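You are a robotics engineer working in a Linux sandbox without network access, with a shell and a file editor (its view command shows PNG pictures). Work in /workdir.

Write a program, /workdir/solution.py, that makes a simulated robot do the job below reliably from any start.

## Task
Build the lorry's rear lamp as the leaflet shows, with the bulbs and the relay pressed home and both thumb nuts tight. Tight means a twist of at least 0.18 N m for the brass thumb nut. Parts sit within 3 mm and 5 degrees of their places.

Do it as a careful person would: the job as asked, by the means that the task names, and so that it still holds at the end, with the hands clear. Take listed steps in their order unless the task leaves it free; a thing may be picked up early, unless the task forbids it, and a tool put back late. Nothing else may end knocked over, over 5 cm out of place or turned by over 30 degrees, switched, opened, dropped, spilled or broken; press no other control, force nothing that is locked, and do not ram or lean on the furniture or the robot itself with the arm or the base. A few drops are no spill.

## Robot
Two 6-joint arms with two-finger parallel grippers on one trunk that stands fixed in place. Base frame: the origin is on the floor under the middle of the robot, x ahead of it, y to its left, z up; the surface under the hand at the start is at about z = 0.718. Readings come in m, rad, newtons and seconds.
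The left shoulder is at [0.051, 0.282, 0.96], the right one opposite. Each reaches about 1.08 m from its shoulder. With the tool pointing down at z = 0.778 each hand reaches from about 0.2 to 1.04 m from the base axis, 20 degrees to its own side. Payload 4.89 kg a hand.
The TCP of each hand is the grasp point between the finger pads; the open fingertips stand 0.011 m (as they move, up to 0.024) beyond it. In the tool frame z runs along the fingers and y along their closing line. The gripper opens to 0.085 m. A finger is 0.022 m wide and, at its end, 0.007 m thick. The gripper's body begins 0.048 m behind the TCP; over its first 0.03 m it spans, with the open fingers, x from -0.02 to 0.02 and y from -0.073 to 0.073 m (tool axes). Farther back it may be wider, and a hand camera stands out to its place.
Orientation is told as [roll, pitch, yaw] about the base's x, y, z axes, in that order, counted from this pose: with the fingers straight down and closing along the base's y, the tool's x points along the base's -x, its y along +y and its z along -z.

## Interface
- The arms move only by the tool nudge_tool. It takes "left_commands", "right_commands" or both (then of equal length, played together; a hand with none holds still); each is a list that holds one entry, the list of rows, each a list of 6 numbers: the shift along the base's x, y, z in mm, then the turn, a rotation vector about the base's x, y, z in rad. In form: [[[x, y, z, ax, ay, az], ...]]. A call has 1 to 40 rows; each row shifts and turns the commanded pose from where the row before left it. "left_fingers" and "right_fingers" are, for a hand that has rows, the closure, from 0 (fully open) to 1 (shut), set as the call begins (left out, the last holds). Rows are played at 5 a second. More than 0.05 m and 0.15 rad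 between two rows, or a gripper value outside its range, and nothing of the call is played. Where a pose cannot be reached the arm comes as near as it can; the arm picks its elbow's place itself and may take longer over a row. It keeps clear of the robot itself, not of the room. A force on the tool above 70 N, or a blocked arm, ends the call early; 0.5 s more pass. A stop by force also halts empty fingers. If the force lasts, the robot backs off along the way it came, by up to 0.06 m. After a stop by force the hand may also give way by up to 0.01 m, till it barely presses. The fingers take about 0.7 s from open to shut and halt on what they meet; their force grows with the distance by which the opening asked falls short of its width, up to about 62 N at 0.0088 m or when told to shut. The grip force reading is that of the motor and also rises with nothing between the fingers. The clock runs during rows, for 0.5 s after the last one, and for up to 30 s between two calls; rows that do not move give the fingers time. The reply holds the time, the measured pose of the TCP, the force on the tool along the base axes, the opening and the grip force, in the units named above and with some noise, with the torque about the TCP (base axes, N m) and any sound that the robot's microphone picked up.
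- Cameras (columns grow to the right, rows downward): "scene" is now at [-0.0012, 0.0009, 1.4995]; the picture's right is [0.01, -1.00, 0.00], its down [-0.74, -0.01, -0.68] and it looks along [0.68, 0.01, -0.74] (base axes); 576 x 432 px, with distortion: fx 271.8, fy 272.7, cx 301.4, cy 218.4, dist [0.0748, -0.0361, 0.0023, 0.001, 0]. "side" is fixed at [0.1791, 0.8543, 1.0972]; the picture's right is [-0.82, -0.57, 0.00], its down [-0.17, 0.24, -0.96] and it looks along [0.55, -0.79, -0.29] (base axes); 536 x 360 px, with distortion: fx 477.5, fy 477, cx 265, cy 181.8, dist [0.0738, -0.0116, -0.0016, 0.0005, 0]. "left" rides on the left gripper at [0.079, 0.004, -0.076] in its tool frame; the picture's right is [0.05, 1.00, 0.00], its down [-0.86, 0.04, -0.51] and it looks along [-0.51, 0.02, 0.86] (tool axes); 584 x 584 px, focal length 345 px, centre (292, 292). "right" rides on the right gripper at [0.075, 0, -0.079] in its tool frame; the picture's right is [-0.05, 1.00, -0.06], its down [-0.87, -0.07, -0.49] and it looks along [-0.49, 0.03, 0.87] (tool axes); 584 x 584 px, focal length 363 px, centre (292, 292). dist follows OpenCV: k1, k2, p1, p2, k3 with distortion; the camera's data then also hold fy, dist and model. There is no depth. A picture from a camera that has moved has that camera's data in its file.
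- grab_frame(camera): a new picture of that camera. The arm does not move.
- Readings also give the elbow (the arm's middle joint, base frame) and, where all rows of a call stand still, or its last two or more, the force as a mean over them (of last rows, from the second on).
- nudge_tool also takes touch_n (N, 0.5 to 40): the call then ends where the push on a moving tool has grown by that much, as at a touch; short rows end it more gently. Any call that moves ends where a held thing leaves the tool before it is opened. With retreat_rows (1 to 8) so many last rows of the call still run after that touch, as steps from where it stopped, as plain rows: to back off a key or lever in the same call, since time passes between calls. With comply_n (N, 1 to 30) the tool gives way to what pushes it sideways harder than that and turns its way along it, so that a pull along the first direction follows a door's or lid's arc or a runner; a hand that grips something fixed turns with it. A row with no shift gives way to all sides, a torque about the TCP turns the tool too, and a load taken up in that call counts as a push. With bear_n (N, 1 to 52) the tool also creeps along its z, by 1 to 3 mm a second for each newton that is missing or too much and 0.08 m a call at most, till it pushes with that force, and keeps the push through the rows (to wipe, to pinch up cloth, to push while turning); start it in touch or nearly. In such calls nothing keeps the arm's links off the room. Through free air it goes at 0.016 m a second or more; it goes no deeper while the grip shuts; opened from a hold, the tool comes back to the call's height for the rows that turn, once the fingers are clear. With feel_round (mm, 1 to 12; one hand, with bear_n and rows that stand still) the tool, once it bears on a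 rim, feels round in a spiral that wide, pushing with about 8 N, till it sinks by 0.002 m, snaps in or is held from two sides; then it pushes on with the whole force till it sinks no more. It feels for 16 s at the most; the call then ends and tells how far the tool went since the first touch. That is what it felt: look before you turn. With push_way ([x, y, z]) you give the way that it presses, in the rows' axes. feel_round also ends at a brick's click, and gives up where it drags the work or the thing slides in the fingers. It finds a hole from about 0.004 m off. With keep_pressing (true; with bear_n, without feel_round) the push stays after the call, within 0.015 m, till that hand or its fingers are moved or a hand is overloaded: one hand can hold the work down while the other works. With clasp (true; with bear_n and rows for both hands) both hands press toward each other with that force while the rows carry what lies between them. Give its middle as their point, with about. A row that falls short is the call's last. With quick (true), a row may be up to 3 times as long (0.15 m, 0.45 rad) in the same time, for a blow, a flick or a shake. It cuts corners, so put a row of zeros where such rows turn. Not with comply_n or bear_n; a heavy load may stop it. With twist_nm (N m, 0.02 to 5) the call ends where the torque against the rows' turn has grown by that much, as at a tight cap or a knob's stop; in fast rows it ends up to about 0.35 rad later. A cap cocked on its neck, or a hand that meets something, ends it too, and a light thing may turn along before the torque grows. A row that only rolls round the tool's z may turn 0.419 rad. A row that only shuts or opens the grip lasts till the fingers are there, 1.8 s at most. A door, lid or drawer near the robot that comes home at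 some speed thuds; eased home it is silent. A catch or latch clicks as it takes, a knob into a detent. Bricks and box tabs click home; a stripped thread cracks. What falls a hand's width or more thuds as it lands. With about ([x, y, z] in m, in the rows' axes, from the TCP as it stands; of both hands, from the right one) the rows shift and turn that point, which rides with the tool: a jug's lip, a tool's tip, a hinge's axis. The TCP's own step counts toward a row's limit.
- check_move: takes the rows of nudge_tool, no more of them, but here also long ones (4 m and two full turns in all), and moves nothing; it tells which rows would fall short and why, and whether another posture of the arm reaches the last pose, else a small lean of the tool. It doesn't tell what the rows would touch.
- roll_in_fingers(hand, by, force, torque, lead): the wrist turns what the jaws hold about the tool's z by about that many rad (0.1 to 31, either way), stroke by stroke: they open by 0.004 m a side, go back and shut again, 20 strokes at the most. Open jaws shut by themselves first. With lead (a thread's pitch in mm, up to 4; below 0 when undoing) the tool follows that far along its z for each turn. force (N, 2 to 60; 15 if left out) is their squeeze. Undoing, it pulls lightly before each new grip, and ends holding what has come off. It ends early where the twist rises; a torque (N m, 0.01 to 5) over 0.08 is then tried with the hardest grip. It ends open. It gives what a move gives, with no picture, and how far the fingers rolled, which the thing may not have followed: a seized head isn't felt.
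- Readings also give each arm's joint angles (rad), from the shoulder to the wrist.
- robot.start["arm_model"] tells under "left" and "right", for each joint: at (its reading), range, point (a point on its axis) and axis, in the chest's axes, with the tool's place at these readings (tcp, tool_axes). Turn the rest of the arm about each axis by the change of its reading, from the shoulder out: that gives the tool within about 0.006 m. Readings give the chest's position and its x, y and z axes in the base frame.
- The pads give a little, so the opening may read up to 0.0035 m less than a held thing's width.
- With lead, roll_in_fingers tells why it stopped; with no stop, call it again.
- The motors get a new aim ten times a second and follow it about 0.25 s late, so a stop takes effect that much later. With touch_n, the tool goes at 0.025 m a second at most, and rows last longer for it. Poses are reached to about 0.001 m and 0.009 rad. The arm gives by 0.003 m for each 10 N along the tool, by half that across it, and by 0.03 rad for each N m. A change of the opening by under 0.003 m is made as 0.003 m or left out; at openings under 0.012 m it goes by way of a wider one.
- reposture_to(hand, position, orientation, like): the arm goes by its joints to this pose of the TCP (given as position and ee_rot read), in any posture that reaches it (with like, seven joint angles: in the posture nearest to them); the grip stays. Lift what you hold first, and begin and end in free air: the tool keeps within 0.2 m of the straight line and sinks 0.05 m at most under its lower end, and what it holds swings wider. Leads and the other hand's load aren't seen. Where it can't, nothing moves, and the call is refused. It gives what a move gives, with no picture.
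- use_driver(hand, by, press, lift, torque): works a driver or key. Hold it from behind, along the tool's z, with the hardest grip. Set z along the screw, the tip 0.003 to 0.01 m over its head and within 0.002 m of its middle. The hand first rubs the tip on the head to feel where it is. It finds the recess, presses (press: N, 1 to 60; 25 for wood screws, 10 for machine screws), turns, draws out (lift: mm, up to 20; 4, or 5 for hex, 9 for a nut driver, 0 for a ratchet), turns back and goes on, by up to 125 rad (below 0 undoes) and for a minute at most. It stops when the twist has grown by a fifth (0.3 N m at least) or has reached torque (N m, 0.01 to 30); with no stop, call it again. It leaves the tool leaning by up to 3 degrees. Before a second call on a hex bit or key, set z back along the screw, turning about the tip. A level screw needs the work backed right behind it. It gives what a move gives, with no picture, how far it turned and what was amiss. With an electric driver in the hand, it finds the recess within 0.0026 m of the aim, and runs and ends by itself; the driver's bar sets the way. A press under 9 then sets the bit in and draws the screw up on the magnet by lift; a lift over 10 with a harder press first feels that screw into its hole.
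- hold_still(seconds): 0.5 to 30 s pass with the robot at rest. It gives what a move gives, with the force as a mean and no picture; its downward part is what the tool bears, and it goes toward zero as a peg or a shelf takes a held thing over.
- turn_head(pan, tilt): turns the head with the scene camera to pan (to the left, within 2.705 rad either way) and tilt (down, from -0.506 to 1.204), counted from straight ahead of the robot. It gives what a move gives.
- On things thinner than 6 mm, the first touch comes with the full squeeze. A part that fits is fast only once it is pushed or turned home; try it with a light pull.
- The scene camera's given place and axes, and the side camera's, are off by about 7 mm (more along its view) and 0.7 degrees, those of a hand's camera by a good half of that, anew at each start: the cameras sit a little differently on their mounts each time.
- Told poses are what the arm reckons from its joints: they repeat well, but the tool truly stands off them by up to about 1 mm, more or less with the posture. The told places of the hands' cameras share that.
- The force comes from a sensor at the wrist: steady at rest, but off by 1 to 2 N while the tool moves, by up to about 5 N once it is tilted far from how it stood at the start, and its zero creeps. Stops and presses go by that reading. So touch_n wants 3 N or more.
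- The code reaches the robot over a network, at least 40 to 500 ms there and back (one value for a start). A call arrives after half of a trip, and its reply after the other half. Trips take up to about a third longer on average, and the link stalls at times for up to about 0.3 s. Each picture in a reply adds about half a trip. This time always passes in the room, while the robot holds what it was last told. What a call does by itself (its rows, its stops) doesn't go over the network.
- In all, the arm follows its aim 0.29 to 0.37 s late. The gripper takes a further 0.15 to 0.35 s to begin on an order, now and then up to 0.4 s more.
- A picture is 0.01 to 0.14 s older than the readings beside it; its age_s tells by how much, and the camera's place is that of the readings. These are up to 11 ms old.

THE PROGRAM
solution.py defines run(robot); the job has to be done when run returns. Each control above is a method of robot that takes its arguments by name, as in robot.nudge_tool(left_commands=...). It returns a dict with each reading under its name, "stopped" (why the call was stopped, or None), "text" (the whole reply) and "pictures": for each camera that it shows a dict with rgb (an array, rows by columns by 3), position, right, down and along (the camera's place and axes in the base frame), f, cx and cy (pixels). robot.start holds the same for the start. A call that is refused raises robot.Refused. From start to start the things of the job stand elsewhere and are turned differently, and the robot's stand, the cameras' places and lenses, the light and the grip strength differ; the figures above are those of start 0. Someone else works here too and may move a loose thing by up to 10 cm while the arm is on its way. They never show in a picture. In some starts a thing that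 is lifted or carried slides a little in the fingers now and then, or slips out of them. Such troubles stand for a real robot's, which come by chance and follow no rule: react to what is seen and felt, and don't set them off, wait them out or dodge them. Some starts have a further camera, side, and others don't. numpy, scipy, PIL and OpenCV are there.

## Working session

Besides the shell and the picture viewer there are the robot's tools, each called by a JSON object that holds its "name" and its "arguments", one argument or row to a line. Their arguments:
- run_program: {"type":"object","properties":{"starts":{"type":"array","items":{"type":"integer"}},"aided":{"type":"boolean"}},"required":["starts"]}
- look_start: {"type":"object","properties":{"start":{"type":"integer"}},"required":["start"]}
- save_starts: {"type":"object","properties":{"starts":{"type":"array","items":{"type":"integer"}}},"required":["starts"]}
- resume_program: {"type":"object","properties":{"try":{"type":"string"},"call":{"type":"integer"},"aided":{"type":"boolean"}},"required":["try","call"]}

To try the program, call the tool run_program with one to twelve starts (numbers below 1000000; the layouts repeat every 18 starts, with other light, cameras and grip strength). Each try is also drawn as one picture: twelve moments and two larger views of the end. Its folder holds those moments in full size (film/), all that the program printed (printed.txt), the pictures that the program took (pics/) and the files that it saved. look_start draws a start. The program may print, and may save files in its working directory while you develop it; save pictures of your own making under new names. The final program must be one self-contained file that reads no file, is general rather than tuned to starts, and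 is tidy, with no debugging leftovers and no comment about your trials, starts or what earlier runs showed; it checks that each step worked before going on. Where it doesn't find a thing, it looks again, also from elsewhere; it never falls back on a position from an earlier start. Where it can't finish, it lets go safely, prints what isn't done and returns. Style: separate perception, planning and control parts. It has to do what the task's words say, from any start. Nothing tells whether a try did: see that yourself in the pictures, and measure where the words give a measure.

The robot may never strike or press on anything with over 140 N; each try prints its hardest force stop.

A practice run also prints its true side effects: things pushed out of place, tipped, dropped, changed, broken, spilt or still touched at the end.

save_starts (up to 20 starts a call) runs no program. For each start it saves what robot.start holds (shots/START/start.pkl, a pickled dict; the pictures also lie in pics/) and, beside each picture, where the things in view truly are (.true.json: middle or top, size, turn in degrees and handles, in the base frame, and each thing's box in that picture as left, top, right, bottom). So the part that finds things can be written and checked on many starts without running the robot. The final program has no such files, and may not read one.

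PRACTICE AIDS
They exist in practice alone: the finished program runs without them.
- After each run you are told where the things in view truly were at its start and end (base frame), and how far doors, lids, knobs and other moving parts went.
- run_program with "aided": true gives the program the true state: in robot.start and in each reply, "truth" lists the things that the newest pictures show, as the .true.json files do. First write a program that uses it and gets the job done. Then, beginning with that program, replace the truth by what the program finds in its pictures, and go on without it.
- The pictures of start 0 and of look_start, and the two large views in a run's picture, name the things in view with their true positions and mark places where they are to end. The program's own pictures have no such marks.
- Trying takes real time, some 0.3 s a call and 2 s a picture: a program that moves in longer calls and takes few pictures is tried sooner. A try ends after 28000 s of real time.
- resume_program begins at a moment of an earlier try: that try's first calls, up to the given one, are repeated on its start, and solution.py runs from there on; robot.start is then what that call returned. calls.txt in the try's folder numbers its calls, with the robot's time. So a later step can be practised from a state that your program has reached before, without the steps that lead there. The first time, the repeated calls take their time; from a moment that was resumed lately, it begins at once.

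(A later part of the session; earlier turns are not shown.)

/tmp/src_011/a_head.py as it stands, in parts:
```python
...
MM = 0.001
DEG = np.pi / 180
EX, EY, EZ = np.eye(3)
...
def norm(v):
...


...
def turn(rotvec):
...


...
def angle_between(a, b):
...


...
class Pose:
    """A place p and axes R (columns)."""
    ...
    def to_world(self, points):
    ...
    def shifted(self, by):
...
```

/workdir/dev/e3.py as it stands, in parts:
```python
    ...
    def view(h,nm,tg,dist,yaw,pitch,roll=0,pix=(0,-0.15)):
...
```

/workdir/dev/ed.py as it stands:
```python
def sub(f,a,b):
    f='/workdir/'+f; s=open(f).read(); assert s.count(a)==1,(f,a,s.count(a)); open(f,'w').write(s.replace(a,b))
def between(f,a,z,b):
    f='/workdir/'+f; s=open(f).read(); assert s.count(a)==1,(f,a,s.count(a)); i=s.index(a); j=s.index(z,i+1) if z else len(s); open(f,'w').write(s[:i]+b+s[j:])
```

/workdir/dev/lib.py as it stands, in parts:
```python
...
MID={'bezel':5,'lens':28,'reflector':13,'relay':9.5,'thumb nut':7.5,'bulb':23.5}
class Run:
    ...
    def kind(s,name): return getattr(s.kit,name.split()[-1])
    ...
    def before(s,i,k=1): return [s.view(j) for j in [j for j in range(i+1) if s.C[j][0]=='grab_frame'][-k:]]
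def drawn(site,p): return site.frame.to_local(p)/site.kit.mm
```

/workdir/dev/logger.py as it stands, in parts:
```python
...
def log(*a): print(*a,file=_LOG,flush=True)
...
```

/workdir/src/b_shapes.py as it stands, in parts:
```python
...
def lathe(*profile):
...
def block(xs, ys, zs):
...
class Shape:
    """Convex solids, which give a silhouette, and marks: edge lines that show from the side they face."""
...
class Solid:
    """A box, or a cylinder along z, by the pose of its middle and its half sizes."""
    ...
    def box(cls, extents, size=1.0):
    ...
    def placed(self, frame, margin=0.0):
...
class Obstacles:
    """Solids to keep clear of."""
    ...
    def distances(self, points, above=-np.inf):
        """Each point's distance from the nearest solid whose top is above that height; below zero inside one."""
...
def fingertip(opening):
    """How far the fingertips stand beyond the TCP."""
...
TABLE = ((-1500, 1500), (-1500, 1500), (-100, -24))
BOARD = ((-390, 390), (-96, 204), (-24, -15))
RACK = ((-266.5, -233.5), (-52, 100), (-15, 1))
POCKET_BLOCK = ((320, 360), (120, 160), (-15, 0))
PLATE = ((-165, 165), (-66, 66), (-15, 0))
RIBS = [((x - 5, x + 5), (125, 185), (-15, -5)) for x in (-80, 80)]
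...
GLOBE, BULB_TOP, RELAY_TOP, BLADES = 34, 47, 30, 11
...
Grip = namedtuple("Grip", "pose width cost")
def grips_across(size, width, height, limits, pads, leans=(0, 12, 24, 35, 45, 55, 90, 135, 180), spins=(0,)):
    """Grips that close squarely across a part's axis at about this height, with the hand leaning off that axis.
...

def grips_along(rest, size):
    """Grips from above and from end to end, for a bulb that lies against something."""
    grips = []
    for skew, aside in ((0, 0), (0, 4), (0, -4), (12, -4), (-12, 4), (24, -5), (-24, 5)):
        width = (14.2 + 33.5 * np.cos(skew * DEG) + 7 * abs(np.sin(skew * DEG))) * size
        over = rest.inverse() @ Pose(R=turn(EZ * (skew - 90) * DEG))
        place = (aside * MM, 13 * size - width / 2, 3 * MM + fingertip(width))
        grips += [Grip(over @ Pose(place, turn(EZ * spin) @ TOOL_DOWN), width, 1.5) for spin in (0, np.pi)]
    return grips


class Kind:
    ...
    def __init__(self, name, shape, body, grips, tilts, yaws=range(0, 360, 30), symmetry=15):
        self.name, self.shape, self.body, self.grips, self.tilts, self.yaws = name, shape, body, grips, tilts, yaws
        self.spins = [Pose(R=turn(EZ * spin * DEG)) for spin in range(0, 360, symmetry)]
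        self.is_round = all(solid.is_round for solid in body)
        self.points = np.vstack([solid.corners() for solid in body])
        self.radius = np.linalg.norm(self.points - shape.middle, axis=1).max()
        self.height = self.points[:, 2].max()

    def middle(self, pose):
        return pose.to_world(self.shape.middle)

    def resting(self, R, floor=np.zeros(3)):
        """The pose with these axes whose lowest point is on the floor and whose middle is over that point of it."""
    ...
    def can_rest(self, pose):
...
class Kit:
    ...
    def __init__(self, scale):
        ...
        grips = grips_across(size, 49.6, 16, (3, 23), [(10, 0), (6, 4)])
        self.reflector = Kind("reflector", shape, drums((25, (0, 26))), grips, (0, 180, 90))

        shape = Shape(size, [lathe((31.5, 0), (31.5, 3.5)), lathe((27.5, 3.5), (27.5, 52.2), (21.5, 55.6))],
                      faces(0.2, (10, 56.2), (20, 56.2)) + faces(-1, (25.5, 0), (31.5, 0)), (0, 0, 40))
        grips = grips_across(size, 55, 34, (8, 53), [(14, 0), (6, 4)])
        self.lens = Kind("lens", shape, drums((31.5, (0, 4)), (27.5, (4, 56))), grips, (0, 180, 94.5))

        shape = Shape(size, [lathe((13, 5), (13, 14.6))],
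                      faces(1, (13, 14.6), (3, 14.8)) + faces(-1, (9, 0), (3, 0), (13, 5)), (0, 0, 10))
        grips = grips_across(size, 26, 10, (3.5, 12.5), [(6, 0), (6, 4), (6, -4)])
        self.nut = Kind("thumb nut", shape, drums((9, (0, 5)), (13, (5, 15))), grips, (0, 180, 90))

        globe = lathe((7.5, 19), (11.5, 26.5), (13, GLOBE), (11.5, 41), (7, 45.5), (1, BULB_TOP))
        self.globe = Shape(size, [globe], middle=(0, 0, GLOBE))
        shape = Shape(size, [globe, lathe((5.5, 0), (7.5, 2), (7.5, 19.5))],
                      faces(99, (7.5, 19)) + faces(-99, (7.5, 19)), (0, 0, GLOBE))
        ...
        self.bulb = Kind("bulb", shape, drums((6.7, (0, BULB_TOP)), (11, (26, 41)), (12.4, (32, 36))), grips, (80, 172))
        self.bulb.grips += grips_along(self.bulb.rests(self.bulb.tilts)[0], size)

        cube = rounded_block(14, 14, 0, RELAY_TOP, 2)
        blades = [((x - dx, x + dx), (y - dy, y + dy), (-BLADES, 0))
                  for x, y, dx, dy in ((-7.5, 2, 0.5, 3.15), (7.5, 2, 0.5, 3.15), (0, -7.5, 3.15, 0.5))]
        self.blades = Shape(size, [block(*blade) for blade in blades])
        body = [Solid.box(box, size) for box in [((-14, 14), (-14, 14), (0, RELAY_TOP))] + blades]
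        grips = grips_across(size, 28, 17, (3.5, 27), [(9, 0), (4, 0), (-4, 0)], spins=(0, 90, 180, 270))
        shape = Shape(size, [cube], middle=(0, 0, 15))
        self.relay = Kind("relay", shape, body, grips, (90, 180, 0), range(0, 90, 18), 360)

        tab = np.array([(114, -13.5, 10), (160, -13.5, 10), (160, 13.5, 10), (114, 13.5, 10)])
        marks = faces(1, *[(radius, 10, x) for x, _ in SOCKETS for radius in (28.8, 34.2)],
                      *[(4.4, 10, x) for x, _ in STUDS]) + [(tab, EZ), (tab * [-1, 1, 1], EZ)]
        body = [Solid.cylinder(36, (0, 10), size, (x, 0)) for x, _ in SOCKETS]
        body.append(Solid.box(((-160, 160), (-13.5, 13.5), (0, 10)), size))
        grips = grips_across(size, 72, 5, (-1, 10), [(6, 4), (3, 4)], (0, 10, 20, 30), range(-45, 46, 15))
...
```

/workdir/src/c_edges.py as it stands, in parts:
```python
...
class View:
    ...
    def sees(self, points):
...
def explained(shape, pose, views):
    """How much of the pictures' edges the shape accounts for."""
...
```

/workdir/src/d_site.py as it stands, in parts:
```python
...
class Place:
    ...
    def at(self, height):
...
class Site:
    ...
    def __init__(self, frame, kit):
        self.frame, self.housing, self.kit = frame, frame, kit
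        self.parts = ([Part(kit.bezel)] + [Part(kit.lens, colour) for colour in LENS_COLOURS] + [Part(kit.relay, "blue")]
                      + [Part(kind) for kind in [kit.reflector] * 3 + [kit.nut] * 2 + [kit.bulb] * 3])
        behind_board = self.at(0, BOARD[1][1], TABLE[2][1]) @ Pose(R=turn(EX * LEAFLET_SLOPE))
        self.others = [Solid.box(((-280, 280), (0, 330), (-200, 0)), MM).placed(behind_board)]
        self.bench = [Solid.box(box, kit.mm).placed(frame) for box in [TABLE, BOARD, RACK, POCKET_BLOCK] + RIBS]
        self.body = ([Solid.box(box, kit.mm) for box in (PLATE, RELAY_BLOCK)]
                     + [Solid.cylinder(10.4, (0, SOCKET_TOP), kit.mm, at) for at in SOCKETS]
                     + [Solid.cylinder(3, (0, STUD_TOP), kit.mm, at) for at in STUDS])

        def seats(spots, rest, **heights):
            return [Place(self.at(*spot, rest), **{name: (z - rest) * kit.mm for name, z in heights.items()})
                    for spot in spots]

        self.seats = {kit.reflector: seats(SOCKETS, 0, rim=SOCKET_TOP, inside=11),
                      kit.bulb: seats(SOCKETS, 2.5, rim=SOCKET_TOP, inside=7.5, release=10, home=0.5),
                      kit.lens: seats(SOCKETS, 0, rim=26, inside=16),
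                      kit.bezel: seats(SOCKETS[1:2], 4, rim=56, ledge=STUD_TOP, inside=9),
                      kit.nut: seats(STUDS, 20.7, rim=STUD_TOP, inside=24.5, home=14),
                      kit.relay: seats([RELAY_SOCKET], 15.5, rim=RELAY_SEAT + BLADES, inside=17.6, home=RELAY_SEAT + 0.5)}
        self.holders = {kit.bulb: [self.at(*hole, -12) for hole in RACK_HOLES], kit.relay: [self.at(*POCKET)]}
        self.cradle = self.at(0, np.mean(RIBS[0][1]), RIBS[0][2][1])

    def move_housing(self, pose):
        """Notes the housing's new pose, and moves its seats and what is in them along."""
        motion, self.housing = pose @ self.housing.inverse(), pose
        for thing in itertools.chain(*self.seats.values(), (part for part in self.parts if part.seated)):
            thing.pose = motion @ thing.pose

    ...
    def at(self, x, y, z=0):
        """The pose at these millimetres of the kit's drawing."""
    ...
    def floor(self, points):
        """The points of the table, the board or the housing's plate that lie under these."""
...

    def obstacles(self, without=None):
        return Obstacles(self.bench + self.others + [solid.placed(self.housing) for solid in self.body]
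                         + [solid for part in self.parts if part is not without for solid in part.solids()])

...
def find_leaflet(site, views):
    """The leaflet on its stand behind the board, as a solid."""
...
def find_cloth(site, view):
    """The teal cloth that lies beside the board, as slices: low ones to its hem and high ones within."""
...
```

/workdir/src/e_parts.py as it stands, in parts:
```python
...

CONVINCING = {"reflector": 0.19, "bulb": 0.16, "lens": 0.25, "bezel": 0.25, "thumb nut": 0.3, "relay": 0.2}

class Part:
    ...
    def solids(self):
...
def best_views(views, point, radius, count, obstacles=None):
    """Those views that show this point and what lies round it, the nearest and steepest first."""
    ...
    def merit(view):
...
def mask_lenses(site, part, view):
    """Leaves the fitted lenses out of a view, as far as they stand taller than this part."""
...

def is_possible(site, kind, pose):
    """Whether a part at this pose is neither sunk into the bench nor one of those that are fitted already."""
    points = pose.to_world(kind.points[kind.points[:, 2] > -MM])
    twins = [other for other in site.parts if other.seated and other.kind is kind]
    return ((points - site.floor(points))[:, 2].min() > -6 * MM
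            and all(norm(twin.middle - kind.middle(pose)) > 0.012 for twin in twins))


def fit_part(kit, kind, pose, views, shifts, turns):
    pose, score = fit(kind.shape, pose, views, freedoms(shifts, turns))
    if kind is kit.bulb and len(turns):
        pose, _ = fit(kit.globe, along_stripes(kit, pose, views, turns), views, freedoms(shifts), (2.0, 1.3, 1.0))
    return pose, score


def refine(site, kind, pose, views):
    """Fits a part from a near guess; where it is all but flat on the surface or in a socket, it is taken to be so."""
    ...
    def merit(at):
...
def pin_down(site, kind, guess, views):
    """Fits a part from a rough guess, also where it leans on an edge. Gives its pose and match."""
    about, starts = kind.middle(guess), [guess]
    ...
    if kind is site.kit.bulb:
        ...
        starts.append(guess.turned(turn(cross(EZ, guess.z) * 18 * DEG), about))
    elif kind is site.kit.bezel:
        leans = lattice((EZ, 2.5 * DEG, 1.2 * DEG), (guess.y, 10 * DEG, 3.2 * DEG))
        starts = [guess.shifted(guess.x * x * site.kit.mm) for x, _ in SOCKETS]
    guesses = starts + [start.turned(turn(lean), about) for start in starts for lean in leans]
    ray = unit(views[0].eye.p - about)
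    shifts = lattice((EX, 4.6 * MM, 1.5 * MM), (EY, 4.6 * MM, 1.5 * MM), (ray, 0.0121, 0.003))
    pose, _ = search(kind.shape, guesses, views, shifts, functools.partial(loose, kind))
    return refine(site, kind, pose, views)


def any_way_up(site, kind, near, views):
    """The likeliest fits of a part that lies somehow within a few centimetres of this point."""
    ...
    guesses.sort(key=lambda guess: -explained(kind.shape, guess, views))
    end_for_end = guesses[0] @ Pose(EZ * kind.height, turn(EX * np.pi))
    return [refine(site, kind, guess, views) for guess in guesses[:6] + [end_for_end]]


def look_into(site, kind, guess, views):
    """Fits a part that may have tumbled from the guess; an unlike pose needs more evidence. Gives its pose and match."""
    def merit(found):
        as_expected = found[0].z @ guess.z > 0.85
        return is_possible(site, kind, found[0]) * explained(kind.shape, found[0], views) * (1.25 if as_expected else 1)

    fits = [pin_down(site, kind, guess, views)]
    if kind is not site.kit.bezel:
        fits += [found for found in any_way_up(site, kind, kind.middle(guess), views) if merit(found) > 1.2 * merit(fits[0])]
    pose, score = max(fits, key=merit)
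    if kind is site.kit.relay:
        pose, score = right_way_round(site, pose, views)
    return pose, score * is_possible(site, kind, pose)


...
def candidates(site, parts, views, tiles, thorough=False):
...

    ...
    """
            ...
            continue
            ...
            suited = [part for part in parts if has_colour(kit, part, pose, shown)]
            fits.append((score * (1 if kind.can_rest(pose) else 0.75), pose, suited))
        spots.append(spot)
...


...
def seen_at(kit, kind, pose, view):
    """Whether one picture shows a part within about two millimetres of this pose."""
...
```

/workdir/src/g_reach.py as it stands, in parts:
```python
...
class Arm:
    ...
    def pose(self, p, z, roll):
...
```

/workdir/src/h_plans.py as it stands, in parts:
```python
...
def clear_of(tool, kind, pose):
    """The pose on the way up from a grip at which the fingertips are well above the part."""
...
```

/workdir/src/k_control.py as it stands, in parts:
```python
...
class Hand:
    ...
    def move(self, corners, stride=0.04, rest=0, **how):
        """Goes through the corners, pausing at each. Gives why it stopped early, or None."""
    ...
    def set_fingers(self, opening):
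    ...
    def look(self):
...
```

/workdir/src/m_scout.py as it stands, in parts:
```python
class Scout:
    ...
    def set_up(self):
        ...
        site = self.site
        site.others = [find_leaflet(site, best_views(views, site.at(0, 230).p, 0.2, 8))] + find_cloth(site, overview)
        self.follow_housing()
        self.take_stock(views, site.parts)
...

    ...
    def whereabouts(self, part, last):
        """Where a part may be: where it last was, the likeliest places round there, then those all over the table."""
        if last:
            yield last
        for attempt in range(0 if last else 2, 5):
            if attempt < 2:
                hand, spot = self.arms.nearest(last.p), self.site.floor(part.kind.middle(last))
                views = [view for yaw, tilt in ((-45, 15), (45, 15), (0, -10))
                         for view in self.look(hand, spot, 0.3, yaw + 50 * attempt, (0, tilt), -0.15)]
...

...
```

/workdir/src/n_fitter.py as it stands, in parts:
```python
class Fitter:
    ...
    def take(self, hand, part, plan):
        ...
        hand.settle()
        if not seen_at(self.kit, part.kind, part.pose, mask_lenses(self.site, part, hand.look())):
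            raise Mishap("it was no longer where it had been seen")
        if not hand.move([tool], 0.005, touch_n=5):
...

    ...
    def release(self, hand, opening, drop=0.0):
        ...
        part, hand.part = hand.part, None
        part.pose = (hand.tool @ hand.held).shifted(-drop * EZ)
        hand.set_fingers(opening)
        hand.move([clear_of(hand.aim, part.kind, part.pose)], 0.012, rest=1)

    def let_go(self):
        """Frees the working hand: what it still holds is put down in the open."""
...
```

```bash
cd /workdir && cp -r src src_015 && cat > /tmp/e1.py <<'EOF'
exec(open('/workdir/dev/ed.py').read())
# shapes
sub('src/b_shapes.py','BOARD = ((-390, 390), (-96, 204), (-24, -15))','BOARD = ((-390, 390), (-96, 204), (-100, -15))')
sub('src/b_shapes.py','PLATE = ((-165, 165), (-66, 66), (-15, 0))','PLATE = ((-165, 165), (-66, 66), (-100, 0))')
sub('src/b_shapes.py','''        self.height = self.points[:, 2].max()
''','''        self.height = self.points[:, 2].max()
        grid = block(*np.linspace(self.points.min(0), self.points.max(0), 15)[1::2].T)
        self.filling = grid[Obstacles(body).distances(grid) < 0]
''')
sub('src/b_shapes.py','''        shape = Shape(size, [lathe((13, 5), (13, 14.6))],''','''        shape = Shape(size, [lathe((13, 5), (13, 14.6)), lathe((9, 0), (9, 5.5))],''')
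# plausibility
between('src/e_parts.py','def is_possible(','def fit_part(','''def plausibility(site, kind, pose):
    """From 1 down to 0 as a part at this pose would be sunk into the bench, or in the place of another thing."""
    things = [part for part in site.parts if part.seated == (part.kind is kind)]
    taken = Obstacles(site.others[:1] + [solid for part in things for solid in part.solids()])
    overlap = (taken.distances(pose.to_world(kind.filling)) < -MM).mean()
    sunk = -site.ground().distances(pose.to_world(kind.points[kind.points[:, 2] > -MM])).min()
    return float(np.clip(1.5 - sunk / (4 * MM), 0, 1) * (overlap < 0.12))


''')
sub('src/e_parts.py','return is_possible(site, kind, found[0]) * explained(','return plausibility(site, kind, found[0]) * explained(')
sub('src/e_parts.py','    return pose, score * is_possible(site, kind, pose)','    return pose, score if plausibility(site, kind, pose) else 0.0')
sub('src/d_site.py','''    def obstacles(self, without=None):''','''    def ground(self):
        return Obstacles(self.bench[:2] + [self.body[0].placed(self.housing)])

    def obstacles(self, without=None):''')
# fall guess
sub('src/n_fitter.py','''        part.pose = (hand.tool @ hand.held).shifted(-drop * EZ)
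        hand.set_fingers(opening)
        hand.move([clear_of(hand.aim, part.kind, part.pose)], 0.012, rest=1)
''','''        pose = (hand.tool @ hand.held).shifted(-drop * EZ)
        part.pose = pose if hand.holds else part.kind.resting(pose.R, self.site.floor(part.kind.middle(pose)))
        hand.set_fingers(opening)
        hand.move([clear_of(hand.aim, part.kind, pose)], 0.012, rest=1)
''')
sub('src/n_fitter.py','''        if not seen_at(self.kit, part.kind, part.pose, mask_lenses(self.site, part, hand.look())):
''','''        view = mask_lenses(self.site, part, hand.look())
        if view.sees(part.middle) and not seen_at(self.kit, part.kind, part.pose, view):
''')
EOF
python3 /tmp/e1.py; ls dev; cat dev/v9.py; grep -l examine dev/*.py
```

```text
base.py
cal.pkl
cal0.py
cals.txt
cl.sh
dr.sh
drops.py
e1.py
e2.py
e3.py
e4.py
e5.py
e6.py
e7.py
ed.py
fake.py
lay.py
lg.sh
lib.py
logger.py
m1.py
m2.py
m3.py
m4.py
mk.sh
mkcal.py
mkds.py
mont.py
probe.py
sh.py
sum.sh
t1.py
t10.py
t11.py
t12.py
t2.py
t3.py
t4.py
t5.py
t6.py
t7.py
t8.py
t9.py
tr.py
trace.py
u1.py
u2.py
u3.py
u4.py
u5.py
u6.py
u7.py
u8.py
u9.py
v1.py
v10.py
v11.py
v12.py
v2.py
v3.py
v4.py
v5.py
v6.py
v7.py
v8.py
v9.py
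w1.py
w2.py
w3.py
w4.py
w5.py
w6.py
x.py
exec(open('/workdir/dev/v8.py').read().split("if __name__")[0])
for a in sys.argv[1:]:
    site,vs,T=setup(a); kit=site.kit; sc=Scout(None,None); sc.site=site; t0=time.time(); out=[]
    site.others=[find_leaflet(site,best_views(vs,site.at(0,230).p,0.2,8))]
    for th,kind in itertools.product((False,True),dict.fromkeys(p.kind for p in site.parts)):
        ms=[p for p in site.parts if p.kind is kind and not p.pose]
        if ms: find_parts(site,ms,vs,sc.tiles(site.cradle.p,.16) if kind is kit.bezel else sc.tiles(),th); out+=['THOROUGH '+kind.name]*th
    for p in site.parts:
        if not p.pose: out.append(p.kind.name+' MISSING'); continue
        m=p.pose.to_world([0,0,MID[p.kind.name]*kit.mm]); e=min(norm(m-t['centre']) for t in T if p.kind.name in t['name'])*1000
        if e>(12 if p.kind is kit.relay else 3): out.append('%s e%.0f %s'%(p.kind.name,e,drawn(site,m).round()))
    print(a,round(time.time()-t0),out,flush=True)
dev/fake.py
dev/trace.py
dev/u2.py
dev/u9.py
dev/v1.py
dev/v2.py
dev/v3.py
dev/v4.py
dev/v5.py
dev/v6.py
dev/v7.py
dev/w1.py
dev/w3.py
dev/w4.py
```

```bash
cd /workdir && cat > /tmp/e2.py <<'EOF'
exec(open('/workdir/dev/ed.py').read())
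between('src/e_parts.py','def plausibility(','def fit_part(','''def plausibility(site, kind, pose):
    """From 1 down to 0 as a part at this pose would be sunk into the bench, or be where another thing is."""
    rivals = [part for part in site.parts if (part.seated if part.kind is kind else not part.seated)]
    taken = Obstacles([site.leaflet] + [solid for part in rivals for solid in part.solids()])
    overlap = (taken.distances(pose.to_world(kind.filling)) < -MM).mean()
    sunk = -site.ground().distances(pose.to_world(kind.points[kind.points[:, 2] > -MM])).min()
    return np.interp(sunk / MM, (1.5, 3.5, 6), (1, 0.4, 0)) if overlap < 0.12 else 0.0


''')
sub('src/d_site.py','''        self.others = [Solid.box(((-280, 280), (0, 330), (-200, 0)), MM).placed(behind_board)]
''','''        self.leaflet, self.cloth = Solid.box(((-280, 280), (0, 330), (-200, 0)), MM).placed(behind_board), []
''')
sub('src/d_site.py','''    def move_housing(self, pose):''','''    others = property(lambda self: [self.leaflet] + self.cloth)

    def move_housing(self, pose):''')
sub('src/m_scout.py','''        site.others = [find_leaflet(site, best_views(views, site.at(0, 230).p, 0.2, 8))] + find_cloth(site, overview)
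''','''        site.leaflet = find_leaflet(site, best_views(views, site.at(0, 230).p, 0.2, 8))
        site.cloth = find_cloth(site, overview)
''')
sub('src/e_parts.py','''    end_for_end = guesses[0] @ Pose(EZ * kind.height, turn(EX * np.pi))
    return [refine(site, kind, guess, views) for guess in guesses[:6] + [end_for_end]]
''','''    end_for_end = [guesses[0] @ Pose(end, turn(EX * np.pi)) for end in (EZ * kind.height, 2 * kind.shape.middle)]
    return [refine(site, kind, guess, views) for guess in guesses[:6] + end_for_end]
''')
sub('src/e_parts.py','''    fits = [pin_down(site, kind, guess, views)]
    if kind is not site.kit.bezel:
        fits += [found for found in any_way_up(site, kind, kind.middle(guess), views) if merit(found) > 1.2 * merit(fits[0])]
    pose, score = max(fits, key=merit)
''','''    if kind is site.kit.bezel:
        others = [pin_down(site, kind, guess.shifted(EZ * rise), views) for rise in (-0.025, 0.025, 0.05)]
    else:
        others = any_way_up(site, kind, kind.middle(guess), views)
    near, other = pin_down(site, kind, guess, views), max(others, key=merit)
    pose, score = other if merit(other) > 1.2 * merit(near) else near
''')
sub('src/m_scout.py','''        if last:
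            yield last
        for attempt in range(0 if last else 2, 5):
            if attempt < 2:
''','''        for attempt in range(0 if last else 2, 5):
            if attempt < 2:
                yield last
''')
EOF
python3 /tmp/e2.py; sed -i 's/site.others=\[find_leaflet(\(.*\))\]$/site.leaflet=find_leaflet(\1)/' dev/v9.py; grep -n "others" dev/t11.py dev/t12.py dev/fake.py dev/v8.py dev/v9.py; cat dev/v5.py; echo ----; cat dev/v8.py; echo ----; cat dev/t12.py
```

```text
dev/t11.py:14:    site.others=[Solid.box(((-215, 215), (-10, 310), (-200, 5)), MM).placed(site.at(0,0.225/mm,-24)@Pose(R=turn(EX*60*DEG)))]
dev/t12.py:8:    site.others=[Solid.box(((-215, 215), (-10, 310), (-200, 5)), MM).placed(site.at(0,0.225/mm,-24)@Pose(R=turn(EX*60*DEG))),Solid.box(((530,680),(-50,100),(-24,20)),mm).placed(site.frame)]
dev/v8.py:12:    site.others=[find_leaflet(site,best_views(vs,site.at(0,230).p,0.2,8))]
exec(open('/workdir/dev/lib.py').read())
ims=[]
for s in ('9','11','6'):
    R=Run('011_start'+s); kit=R.kit
    ks=[(n,k) for w,n,k in R.K if w=='examine' and k['kind']=='relay' and k['pose'] and k['pose'][1][2,2]>.99][:1]
    for n,k in ks:
        P=Pose(*k['pose'])
        for v in R.before(n,2):
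            g=floor_grid(P@Pose(EZ*RELAY_TOP*kit.mm),(-15*kit.mm,15*kit.mm),(-15*kit.mm,15*kit.mm),kit.mm/7)
            im=v.colours(g).astype(np.uint8)[::-1,:,::-1].copy()
            for t in range(0,211,35): im[t:t+1,::4]=(0,255,255); im[::4,t:t+1]=(0,255,255)
            ims.append(im)
sheet(ims,6)
----
exec(open('/workdir/dev/lib.py').read())
import time
def setup(a):
    if '_' not in a:
        V,S,kit,T=ds(int(a)); return Site(S,kit),[v for v in V if v.tag[0]!='close'],T
    R=Run(a); n=[k for k in R.K if k[0]=='site'][0][1]; idx=[i for i in range(n+1) if R.C[i][0]=='grab_frame' and R.C[i][1]['camera']!='scene']
    V=[R.view(i) for i in idx]; T=list({tuple(t['centre']):t for v in V for t in v.truth}.values())
    return R.site,[v for h in ('left','right') for v in [v for v in V if v.side==h][11:19]],T
if __name__=='__main__':
  for a in sys.argv[1:]:
    site,vs,T=setup(a); kit=site.kit; kind=kit.bulb; sc=Scout(None,None); sc.site=site; t0=time.time()
    site.others=[find_leaflet(site,best_views(vs,site.at(0,230).p,0.2,8))]
    B=[t for t in T if 'bulb' in t['name']]; O=[t for t in T if any(k in t['name'] for k in('refl','lens','nut','relay'))]; ob=site.obstacles(); out=[]; spots=[]
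    for i,g in enumerate(site.holders[kind]+sightings(site,kind,vs,sc.tiles(),kind.rests(kind.tilts[:1]))):
        m=kind.middle(g)
        if ob.distances(m[None])[0]<-2*MM or any(norm(flat(m-t['centre']))<t['size'][0]/2 for t in O) or any(norm(m-o)<.012 for o in spots): continue
        sh=best_views(vs,m,kind.radius,3,ob)
        if not sh: continue
        spots.append(m); P,s=pin_down(site,kind,g,sh); e=min(norm(P.to_world([0,0,23.5*kit.mm])-t['centre']) for t in B)*1000
        out.append((s*(.5+shine(P,sh)),'%s%d:s%.2f x%d h%.1f t%d'%('*' if e<4 else '~' if e<25 else '',len(spots),s,explained(kind.shape,P,sh)/len(sh),shine(P,sh),round(angle_between(P.z,EZ)/DEG))+('' if e<25 else '(%d,%d,%d)'%tuple(drawn(site,kind.middle(P))))))
        if len(spots)>24: break
    out.sort(reverse=True); print(a,' | '.join(o for k,(_,o) in enumerate(out) if k<5 or o[0]=='*'),flush=True)
----
exec(open('/workdir/dev/lay.py').read().split("if __name__")[0])
exec(open('/workdir/src/z_job.py').read())
import time
def synth(s):
    rng=np.random.default_rng(s)
    site,T=layout(s%18); kit=site.kit; mm=kit.mm; st=pickle.load(open(f'/workdir/shots/{s%18}/start.pkl','rb'))
    arms=[Arm(st['arm_model'][h],Pose(st['chest position'],np.array(st['chest axes']).T)) for h in('left','right')]
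    site.others=[Solid.box(((-215, 215), (-10, 310), (-200, 5)), MM).placed(site.at(0,0.225/mm,-24)@Pose(R=turn(EX*60*DEG))),Solid.box(((530,680),(-50,100),(-24,20)),mm).placed(site.frame)]
    D={'reflector':(-290,20,290),'bulb':(-250,24,240),'lens':(270,20,240),'thumb nut':(300,140,210),'relay':(340,140,190)}
    for p in site.parts:
        k=p.kind
        if k is kit.bezel: p.pose=site.at(rng.uniform(-25,25),rng.uniform(143,168),-5)@Pose(R=turn(EZ*rng.uniform(-12,12)*DEG)); continue
        ob=site.obstacles()
        while True:
            x,y,r=D[k.name]; d=heading(rng.uniform(0,6.3))*r*rng.random()**.5
            P=k.resting(turn(EZ*rng.uniform(0,6.3))@turn(EY*k.tilts[0]*DEG)@turn(EZ*rng.integers(4)*np.pi/2),site.floor(site.at(x+d[0],y+d[1]).p))
            pts=P.to_world(k.points); fl=site.floor(pts)[:,2]
            if np.ptp(fl)>1e-4 or fl[0]>site.frame.p[2]-.005: continue
            mid=(pts[:,None]+pts[None]).reshape(-1,3)/2
            if ob.distances(mid,above=fl[0]+MM).min()>0.003 and P.p[0]<1.08: break
        p.pose=P
    return site,arms
if __name__=='__main__':
  for s in range(int(sys.argv[1]),int(sys.argv[2])):
    site,arms=synth(s); out=[]
    for name,kind,colour,seat in leaflet_steps(site):
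        p=max([q for q in site.parts if q.kind is kind and not q.seated and colour in (None,q.colour)],key=lambda q:elbow_room(site,q))
        o=kind.name[:3]+str(drawn(site,p.middle)[:2].round())+'x%.2f'%p.middle[0]; worst=0
        for k in range(5):
            pl=plan_transfer(arms,site,p,seat)
            if not pl: o+=' NONE'; worst=99; break
            o+=' %s%.1f'%('LR'[arms.index(pl.arm)],pl.cost); p.pose=pl.place.pose; worst=max(worst,pl.cost)
            if pl.place is seat: break
        p.pose=seat.at(seat.home); p.seated=True
        if worst>14 or k>2: out.append(o)
    print(s,' | '.join(out),flush=True)
```

```bash
cd /workdir && sed -i 's/    site.others=\[\(Solid.box(((-215.*60\*DEG)))\)\]$/    site.leaflet=\1/' dev/t11.py && sed -i 's/    site.others=\[\(Solid.box(((-215.*60\*DEG)))\),\(.*\)\]$/    site.leaflet=\1; site.cloth=[\2]/' dev/t12.py && cat > dev/r1.py <<'EOF'
exec(open('/workdir/dev/lib.py').read())
import time
# replay of examine: r1.py kinds maxper runs...
kinds=sys.argv[1].split(','); mx=int(sys.argv[2])
for a in sys.argv[3:]:
    R=Run(a); site=R.site; kit=R.kit; out=[]
    allT=[t for c in R.C[:90] for t in (c[2].get('truth') or [])]
    bz=[t for t in allT if 'bezel' in t['name']][0]
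    for y in (0,90):
        P=Pose(np.array(bz['centre'])-EZ*5*kit.mm,turn(EZ*(bz['yaw']+y)*DEG))
        if abs(P.x@site.frame.x)>.7: site.parts[0].pose=P
    cnt={}
    for w,n,k in R.K:
        if w=='housing' and k['pose']: site.move_housing(Pose(*k['pose']))
        if w!='examine': continue
        kind=R.kind(k['kind'])
        if kind in (kit.nut,kit.relay): site.parts[0].pose=None
        if kind.name.split()[-1] not in kinds: continue
        cnt[kind]=cnt.get(kind,0)+1
        if cnt[kind]>mx: continue
        G=Pose(*k['guess']); tag=''
        if drawn(site,G.to_world(kind.points))[:,2].min()>40: G=kind.resting(G.R,site.floor(kind.middle(G))); tag='F'
        V=R.before(n,2)[::-1]; t0=time.time()
        P,sc=look_into(site,kind,G,V); x=explained(kind.shape,P,V)
        ok=sc>CONVINCING[kind.name] and x>(18 if kind.can_rest(P) else 42)*(0.8 if P.z@G.z>.85 else 1)
        ts=[t for t in V[0].truth or [] if kind.name in t['name']]; m=P.to_world([0,0,MID[kind.name]*kit.mm])
        t=min(ts,key=lambda t:norm(m-t['centre'])) if ts else dict(centre=m+1,tilt=-1)
        out.append('%s%s%d %s%s e%.0f t%d/%d s%.2f x%d'%(tag,kind.name.split()[-1][:3],n,'Y' if ok else 'n','Y' if k['pose'] else 'n',norm(m-t['centre'])*1000,round(angle_between(P.z,EZ)/DEG),t['tilt'],sc,x))
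    print(a[-3:],' | '.join(out),flush=True)
EOF
(timeout 560 python3 dev/r1.py nut 5 016_start96 016_start104 016_start103 016_start93 $(ls runs | grep ^015) > /tmp/a.txt 2>&1 &  timeout 560 python3 dev/r1.py reflector 5 $(ls runs | grep ^016) > /tmp/b.txt 2>&1; wait); cat /tmp/a.txt /tmp/b.txt
```

```text
t96 nut499 YY e1 t0/0 s0.57 x124 | Fnut518 Yn e1 t180/180 s0.46 x83 | nut528 YY e1 t180/180 s0.42 x112 | nut552 YY e1 t180/180 s0.47 x129 | nut589 YY e1 t0/0 s0.61 x129
104 nut401 YY e1 t0/0 s0.60 x150 | Fnut420 Yn e1 t90/90 s0.32 x36 | nut430 nn e1 t90/90 s0.29 x61 | nut434 nn e1 t90/90 s0.23 x69 | nut444 nn e2 t88/90 s0.28 x52
103 nut515 YY e1 t0/0 s0.55 x140 | Fnut538 Yn e1 t0/0 s0.46 x88 | nut548 YY e1 t0/0 s0.42 x106 | nut557 YY e1 t0/0 s0.41 x100 | nut603 nY e0 t0/0 s0.00 x127
t93 nut512 YY e1 t0/0 s0.45 x128 | nut557 YY e2 t0/0 s0.50 x127
t66 nut411 YY e1 t0/0 s0.59 x140 | nut456 YY e1 t0/0 s0.53 x128
t67 nut397 nY e1 t0/0 s0.00 x150 | nut436 YY e1 t0/0 s0.59 x146
t68 nut409 YY e1 t4/0 s0.55 x128 | nut457 YY e1 t0/0 s0.56 x129
t70 nut421 YY e2 t0/0 s0.64 x144 | nut460 YY e2 t0/0 s0.57 x128
t71 nut422 YY e1 t0/0 s0.58 x134 | nut461 YY e2 t0/0 s0.51 x124
t72 nut439 YY e1 t0/0 s0.52 x113 | nut486 YY e2 t0/0 s0.62 x148 | nut495 nn e34 t100/0 s0.00 x-14 | nut506 YY e2 t0/0 s0.64 x152
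t76 nut419 YY e1 t0/0 s0.66 x144 | nut466 YY e1 t0/0 s0.53 x118
t78 nut397 YY e1 t0/0 s0.54 x126 | nut434 YY e2 t0/0 s0.57 x127
t79 nut411 YY e1 t0/0 s0.62 x159 | nut454 YY e1 t0/0 s0.59 x147
t80 nut405 YY e0 t0/0 s0.54 x125 | nut443 YY e1 t0/0 s0.56 x128
t81 nut407 YY e1 t0/0 s0.60 x138 | nut454 YY e0 t0/0 s0.59 x147
t87 nut431 YY e1 t0/0 s0.56 x141 | nut471 YY e0 t0/0 s0.53 x137
100 ref86 YY e2 t0/0 s0.36 x163 | Fref105 Yn e2 t23/25 s0.36 x130 | ref115 nY e89 t31/25 s0.00 x58 | ref133 nY e90 t24/25 s0.00 x64 | ref142 nY e89 t27/25 s0.00 x62
101 ref86 YY e1 t0/0 s0.41 x155 | ref109 YY e1 t0/0 s0.34 x140 | Fref130 Yn e1 t0/0 s0.29 x99 | ref140 nY e140 t23/0 s0.00 x81 | ref147 nY e136 t19/0 s0.00 x69
103 ref86 YY e1 t0/0 s0.41 x145 | ref112 YY e1 t0/0 s0.29 x94 | Fref130 Yn e1 t22/21 s0.35 x81 | ref140 YY e1 t23/21 s0.39 x118 | ref166 nY e1 t20/19 s0.00 x97
104 ref86 YY e1 t0/0 s0.33 x143 | ref108 YY e2 t0/0 s0.30 x102 | ref131 YY e1 t0/0 s0.33 x140
106 ref86 YY e1 t0/0 s0.40 x180 | ref112 YY e1 t0/0 s0.42 x181 | Fref129 Yn e2 t0/0 s0.25 x86 | ref139 nY e141 t17/0 s0.00 x90 | ref146 nY e134 t172/0 s0.00 x101
107 ref86 YY e1 t0/0 s0.42 x138 | Fref107 Yn e3 t0/6 s0.27 x65 | ref117 nY e155 t25/6 s0.00 x46 | ref124 YY e154 t158/6 s0.22 x58 | ref131 nY e156 t26/6 s0.00 x45
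t91 ref86 YY e2 t1/0 s0.43 x153 | ref109 nY e0 t0/0 s0.00 x94 | Fref127 Yn e1 t0/0 s0.44 x132 | ref137 YY e1 t0/0 s0.42 x170 | ref161 YY e1 t0/0 s0.41 x149
t92 ref86 YY e1 t0/0 s0.34 x159 | Fref104 Yn e1 t0/0 s0.36 x124 | ref114 nn e109 t30/0 s0.00 x60 | ref118 nY e153 t25/0 s0.00 x69 | ref125 nY e151 t19/0 s0.00 x88
t93 ref86 YY e2 t0/0 s0.34 x154 | ref113 YY e2 t0/0 s0.36 x159 | ref135 YY e2 t0/0 s0.36 x157
t95 ref86 YY e1 t0/0 s0.39 x154 | Fref106 Yn e1 t0/0 s0.28 x90 | ref116 nY e164 t16/0 s0.00 x63 | ref123 nn e163 t22/0 s0.00 x58 | ref133 nY e163 t23/0 s0.00 x62
t96 ref86 YY e1 t0/0 s0.41 x142 | Fref107 Yn e1 t0/0 s0.39 x108 | ref117 YY e1 t0/0 s0.34 x133 | ref141 YY e2 t0/0 s0.36 x138 | ref166 YY e1 t0/0 s0.32 x112
t99 ref86 YY e1 t0/0 s0.38 x130 | ref98 nn e133 t110/0 s0.15 x13 | ref108 YY e1 t0/0 s0.33 x112 | ref132 YY e1 t0/0 s0.37 x125 | Fref155 Yn e1 t0/0 s0.27 x78
```

```bash
cd /workdir && python3 - <<'EOF'
exec(open('/workdir/dev/ed.py').read())
sub('dev/r1.py',"    cnt={}\n","""    cnt={}
    n0=[k for k in R.K if k[0]=='site'][0][1]; idx=[i for i in range(n0+1) if R.C[i][0]=='grab_frame' and R.C[i][1]['camera']!='scene']
    vs=[R.view(i) for h in ('left','right') for i in [i for i in idx if R.C[i][1]['camera']==h][11:19]]
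    site.leaflet=find_leaflet(site,best_views(vs,site.at(0,230).p,0.2,8))
""")
sub('dev/r1.py',"t['tilt'],sc,x))","t['tilt'],sc,x)+('' if sc else str(drawn(site,m).round())))")
sub('src/e_parts.py','"thumb nut": 0.3,','"thumb nut": 0.22,')
EOF
(timeout 560 python3 dev/r1.py nut 5 016_start103 015_start67 016_start104 > /tmp/a.txt 2>&1 &  timeout 560 python3 dev/r1.py reflector 9 016_start103 016_start91 016_start107 > /tmp/b.txt 2>&1; wait); cat /tmp/a.txt /tmp/b.txt
```

```text
103 nut515 YY e1 t0/0 s0.55 x140 | Fnut538 Yn e1 t0/0 s0.46 x88 | nut548 YY e1 t0/0 s0.42 x106 | nut557 YY e1 t0/0 s0.41 x100 | nut603 YY e0 t0/0 s0.56 x127
t67 nut397 YY e1 t0/0 s0.62 x150 | nut436 YY e1 t0/0 s0.59 x146
104 nut401 YY e1 t0/0 s0.60 x150 | Fnut420 Yn e1 t90/90 s0.32 x36 | nut430 Yn e1 t90/90 s0.29 x61 | nut434 Yn e1 t90/90 s0.23 x69 | nut444 Yn e2 t88/90 s0.28 x52
103 ref86 YY e1 t0/0 s0.41 x145 | ref112 YY e1 t0/0 s0.29 x94 | Fref130 Yn e1 t22/21 s0.35 x81 | ref140 YY e1 t23/21 s0.39 x118 | ref166 YY e1 t20/19 s0.33 x97 | Fref184 nn e46 t103/14 s0.08 x5 | ref194 YY e1 t15/14 s0.32 x107 | ref206 nn e34 t116/0 s0.00 x-14[-264.  257.  -14.] | ref216 YY e1 t0/0 s0.31 x74
t91 ref86 YY e2 t1/0 s0.43 x153 | ref109 YY e0 t0/0 s0.27 x94 | Fref127 Yn e1 t0/0 s0.44 x132 | ref137 YY e1 t0/0 s0.42 x170 | ref161 YY e1 t0/0 s0.41 x149 | ref188 YY e1 t0/0 s0.40 x155
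107 ref86 YY e1 t0/0 s0.42 x138 | Fref107 Yn e3 t0/6 s0.27 x65 | ref117 nY e155 t25/6 s0.00 x46[-80. 155.   6.] | ref124 YY e154 t158/6 s0.22 x58 | ref131 nY e156 t26/6 s0.00 x45[-80. 155.   7.] | ref138 nY e156 t26/6 s0.00 x49[-80. 155.   7.] | ref145 nY e159 t27/6 s0.00 x46[-79. 158.   3.] | ref152 nY e159 t29/6 s0.00 x46[-79. 158.   3.] | ref159 nY e156 t26/6 s0.00 x42[-80. 155.   6.]
```

```bash
cd /workdir && python3 - <<'EOF'
exec(open('/workdir/dev/ed.py').read())
sub('src/e_parts.py',"fits.append((score * (1 if kind.can_rest(pose) else 0.75), pose, suited))","fits.append((score * (3 + kind.can_rest(pose)) * (1 + plausibility(site, kind, pose)), pose, suited))")
EOF
for s in 123 124 175 203 207; do python3 dev/t12.py $s $((s+1)); done; python3 - <<'EOF'
exec(open('/workdir/dev/lib.py').read())
import json,glob
xs=[]
for f in sorted(glob.glob('/workdir/runs/01[1-6]_*/log.txt')):
    L=open(f).read().split('\n')
    s=[l for l in L if l.startswith('SITE')]; r=[l for l in L if l.startswith('FOUND relay')]
    if s and r: xs.append((f.split('/')[3][-8:],s[0].split(']')[0][6:12],r[0][12:40]))
print(len(xs)); print([x for x in xs if '340' not in x[2] and '339' not in x[2]])
EOF
```

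```text
123 rel[310. 307.]x1.02 NONE
124 rel[339. 261.]x1.03 NONE
175 rel[305. 277.]x1.01 NONE
203 rel[397. 291.]x1.00 NONE
207 rel[368. 322.]x1.05 NONE
54
[('1_start0', '737.19', 'at[437.6 186.8 -10. ] t90 er'), ('1_start1', ' 703.5', 'at[191.6 130.1 1.2] t86 err['), ('_start10', '718.75', 'at[200.7 38.7 -2. ] t89 err['), ('_start11', '786.1 ', 'at[371.3 101.6 1.1] t84 err['), ('1_start2', '779.94', 'at[197.5 42. 2. ] t84 err[-9'), ('1_start3', ' 685.5', 'at[356.2 237.2 -13.5] t87 er'), ('1_start4', '774.26', 'at[411.9 144.2 -12.3] t81 er'), ('1_start5', '753.26', 'at[435.5 166. -10. ] t90 err'), ('1_start6', '658.68', 'at[415.1 187.5 -9. ] t92 err'), ('1_start7', '691.08', 'at[270. 245. -11.3] t82 err['), ('1_start8', ' 738.3', 'at[285.8 108.1 -1. ] t90 err'), ('1_start9', '692.81', 'at[311.7 165.8 -1. ] t90 err'), ('_start12', '708.04', 'at[200.2 108. -1. ] t90 err['), ('_start13', '744.92', 'at[442. 86.5 -10. ] t90 err['), ('_start14', '763.18', 'at[388.6 158.9 -1. ] t90 err'), ('_start15', '735.21', 'at[382.3 195.1 -2.9] t93 err'), ('_start16', '790.77', 'at[273.6 185.8 -2. ] t84 err'), ('_start17', '701.24', 'at[306. 246.8 -10. ] t90 err'), ('_start54', '737.08', 'at[437.7 186.2 -9.9] t85 err'), ('_start55', ' 703.4', 'at[191.5 130.7 -0.2] t81 err'), ('_start56', '779.67', 'at[198.1 42.1 1.3] t86 err[-'), ('_start57', ' 684.7', 'at[356.4 237.2 -13.5] t86 er'), ('_start58', '774.19', 'at[410.6 142.5 -12. ] t78 er'), ('_start59', '753.42', 'at[435.9 166.1 -10. ] t90 er'), ('_start60', '658.21', 'at[415. 185.6 -6.6] t88 err['), ('_start61', '690.78', 'at[270.4 244. -8.6] t83 err['), ('_start62', ' 737.6', 'at[286.3 108.5 -1. ] t90 err'), ('_start63', '691.92', 'at[312. 168.8 -3.3] t86 err['), ('_start64', '719.71', 'at[200.5 38.4 -1. ] t90 err['), ('_start65', '786.15',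 'at[371.2 101.6 1.5] t84 err['), ('_start66', '708.76', 'at[205.8 112.2 1.1] t97 err['), ('_start67', '745.  ', 'at[442.2 85.9 -10. ] t90 err'), ('_start68', '763.43', 'at[388. 158.5 -1. ] t90 err['), ('_start70', '790.75', 'at[272.4 186.9 -5. ] t79 err'), ('_start71', '700.74', 'at[305.7 245.6 -10. ] t90 er'), ('_start72', '738.03', 'at[437.4 186.3 -9.6] t89 err'), ('_start76', '774.38', 'at[411.4 142.6 -13.4] t77 er'), ('_start78', '658.66', 'at[415. 185. -10.] t90 err[-'), ('_start79', '690.38', 'at[269.9 243.9 -10. ] t90 er'), ('_start80', ' 738.0', 'at[286.1 108. -1. ] t90 err['), ('_start81', '692.59', 'at[311.4 167. -0.1] t85 err['), ('_start87', '734.69', 'at[379.9 193.5 -1. ] t90 err'), ('start100', '719.09', 'at[200.5 39. -1. ] t90 err[-'), ('start101', '786.29', 'at[372.9 102.6 -2. ] t85 err'), ('start103', '745.15', 'at[441.7 85.2 -10. ] t90 err'), ('start104', '763.07', 'at[388.6 158.7 -1. ] t90 err'), ('start106', '790.52', 'at[273.5 185.4 -1.4] t85 err'), ('start107', '700.92', 'at[305.3 245.9 -10. ] t90 er'), ('_start91', ' 703.4', 'at[191.8 129.9 -1. ] t90 err'), ('_start92', '780.35', 'at[197.5 42.7 -1. ] t90 err['), ('_start93', ' 686.5', 'at[356.6 237.2 -14.3] t86 er'), ('_start95', '753.63', 'at[435.6 165.8 -10. ] t90 er'), ('_start96', '658.57', 'at[416. 184.6 -7.3] t93 err['), ('_start99', '691.28', 'at[312. 167. -1.] t90 err[-9')]
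```

```bash
cd /workdir && python3 - <<'EOF'
exec(open('/workdir/dev/ed.py').read())
sub('src/b_shapes.py','''        grips = grips_across(size, 28, 17, (3.5, 27), [(9, 0), (4, 0), (-4, 0)], spins=(0, 90, 180, 270))
''','''        grips = grips_across(size, 28, 17, (3.5, 27), [(9, 0), (4, 0), (-4, 0)], spins=range(0, 360, 90))
        grips += grips_across(size, 28, 17, (3.5, 27), [(7, 0)], (70, 110), range(0, 360, 90))
        grips += grips_end_to_end(size, -BLADES, RELAY_TOP)
''')
sub('src/b_shapes.py','''def grips_along(rest, size):''','''def grips_end_to_end(size, low, high):
    """Grips that close along a part's axis, for one that lies where the hand has to lean out to reach it."""
    width = (high - low) * size
    turns = [turn(EZ * spin * DEG) @ turn(EX * way * DEG) for spin in range(0, 360, 15) for way in (90, -90)]
    return [Grip(Pose(EZ * (low + high) / 2 * size + R[:, 2] * (8 * MM - fingertip(width)), R), width, 8.0) for R in turns]


def grips_along(rest, size):''')
EOF
time (for s in 123 124 175 203 207; do python3 dev/t12.py $s $((s+1)); done)
```

```text
123 
124 
175 
203 
207 
real	1m40.141s
user	1m39.309s
sys	0m0.291s
```

```bash
cd /workdir && cat dev/t11.py | head -40; (timeout 570 python3 dev/t12.py 220 250 > /tmp/a.txt 2>&1 &  timeout 570 python3 dev/t11.py $(seq 0 17) > /tmp/b.txt 2>&1; wait); grep -v '^[0-9]* $' /tmp/a.txt; tail -1 /tmp/a.txt; cut -c1-400 /tmp/b.txt | sed 's/.*\(rel.*\)/\1/' | head -40
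```

```text
exec(open('/workdir/dev/lay.py').read().split("if __name__")[0])
import time
def truth_pose(site,t,kind,mid,az):
    R=turn(EZ*az)@turn(EY*t['tilt']*DEG)
    if kind.name=='relay': R=R@turn(EZ*np.pi)
    if kind.name=='bezel': R=turn(EZ*t['yaw']*DEG)
    P=Pose(np.array(t['centre'])-R[:,2]*mid*site.kit.mm,R)
    if t['tilt'] in (0,80,81,90) and kind.name not in ('bezel','thumb nut') and not (kind.name=='bulb' and t['tilt']==0): P=kind.resting(R,site.floor(kind.middle(P)))
    return P
rng=np.random.default_rng(1)
for s in map(int,sys.argv[1:]):
    site,T=layout(s); kit=site.kit; mm=kit.mm; st=pickle.load(open(f'/workdir/shots/{s}/start.pkl','rb'))
    arms=[Arm(st['arm_model'][h],Pose(st['chest position'],np.array(st['chest axes']).T)) for h in('left','right')]
    site.leaflet=Solid.box(((-215, 215), (-10, 310), (-200, 5)), MM).placed(site.at(0,0.225/mm,-24)@Pose(R=turn(EX*60*DEG)))
    site.parts=[]
    todo=[]
    for kind,n,mid in ((kit.reflector,'reflector',13),(kit.bulb,'bulb',23.5),(kit.lens,'lens',28),(kit.bezel,'bezel',5),(kit.nut,'nut',7.5),(kit.relay,'relay',9.5)):
        for t,seat in zip(sorted([t for t in T if n in t['name']],key=lambda t:t['name']),site.seats[kind]):
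            p=Part(kind); ob=site.obstacles()
            p.pose=max((truth_pose(site,t,kind,mid,az) for az in rng.uniform(0,6.3,40)),key=lambda P:min(ob.distances(P.to_world(kind.points)).min(),-0.0007)); site.parts.append(p); todo.append((p,seat))
    out=[]; t0=time.time()
    for p,seat in todo:
        o=p.kind.name[:3]
        for k in range(4):
            t1=time.time(); pl=plan_transfer(arms,site,p,seat)
            if not pl: o+=' NONE'; break
            o+=' %s%.1f/%d/%d/m%d'%('LR'[arms.index(pl.arm)],pl.cost,round(angle_between(pl.pick.tool.z,-EZ)/DEG),round(angle_between(pl.put.tool.z,-EZ)/DEG),round((pl.pick.opening-pl.grip.width)*1000))+('(%ds)'%(time.time()-t1) if time.time()-t1>2 else ''); p.pose=pl.place.pose
            if pl.place is seat: break
        p.pose=seat.at(seat.home); p.seated=True
        if not pl or k or pl.cost>1.5: out.append(o)
    print(s,'%ds'%(time.time()-t0),' | '.join(out),flush=True)
220 rel[361. 286.]x1.08 R32.0 R4.2 R0.1
236 bul[-244.  250.]x1.04 L31.1 L3.5
247 
rel R1.1/0/0/m16(2s) R4.4/45/45/m16(2s) R0.1/0/0/m16
rel R4.3/35/55/m16(3s) R0.1/0/0/m16
rel R2.9/0/0/m16(4s) R7.5/55/35/m16
rel R6.2/35/55/m16 R0.1/0/0/m16
rel R5.1/35/55/m16(3s) R0.1/0/0/m16
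rel R4.8/35/55/m10(2s) R0.1/0/0/m16
rel R4.5/35/55/m16(3s) R0.4/0/0/m16
rel R5.1/35/55/m10(3s) R0.1/0/0/m16
rel R1.2/0/0/m10(2s) R4.4/35/55/m16(2s) R0.1/0/0/m16
rel R2.9/0/0/m16(3s) R4.1/35/55/m16(3s) R0.2/0/0/m16
rel R8.0/55/35/m16(5s)
rel R3.0/0/0/m16(2s) R4.4/35/55/m16(2s) R0.1/0/0/m16
rel R4.3/35/55/m16(5s) R0.1/0/0/m16
rel R4.3/35/55/m16(2s) R0.1/0/0/m16
rel R2.6/0/0/m16(2s) R4.3/45/45/m16(2s) R0.1/0/0/m16
rel R2.7/0/0/m16(2s) R4.2/35/55/m16(2s) R0.1/0/0/m16
rel R4.9/35/55/m16(4s) R0.1/0/0/m16
rel R5.2/45/45/m16(3s) R0.3/0/0/m16
```

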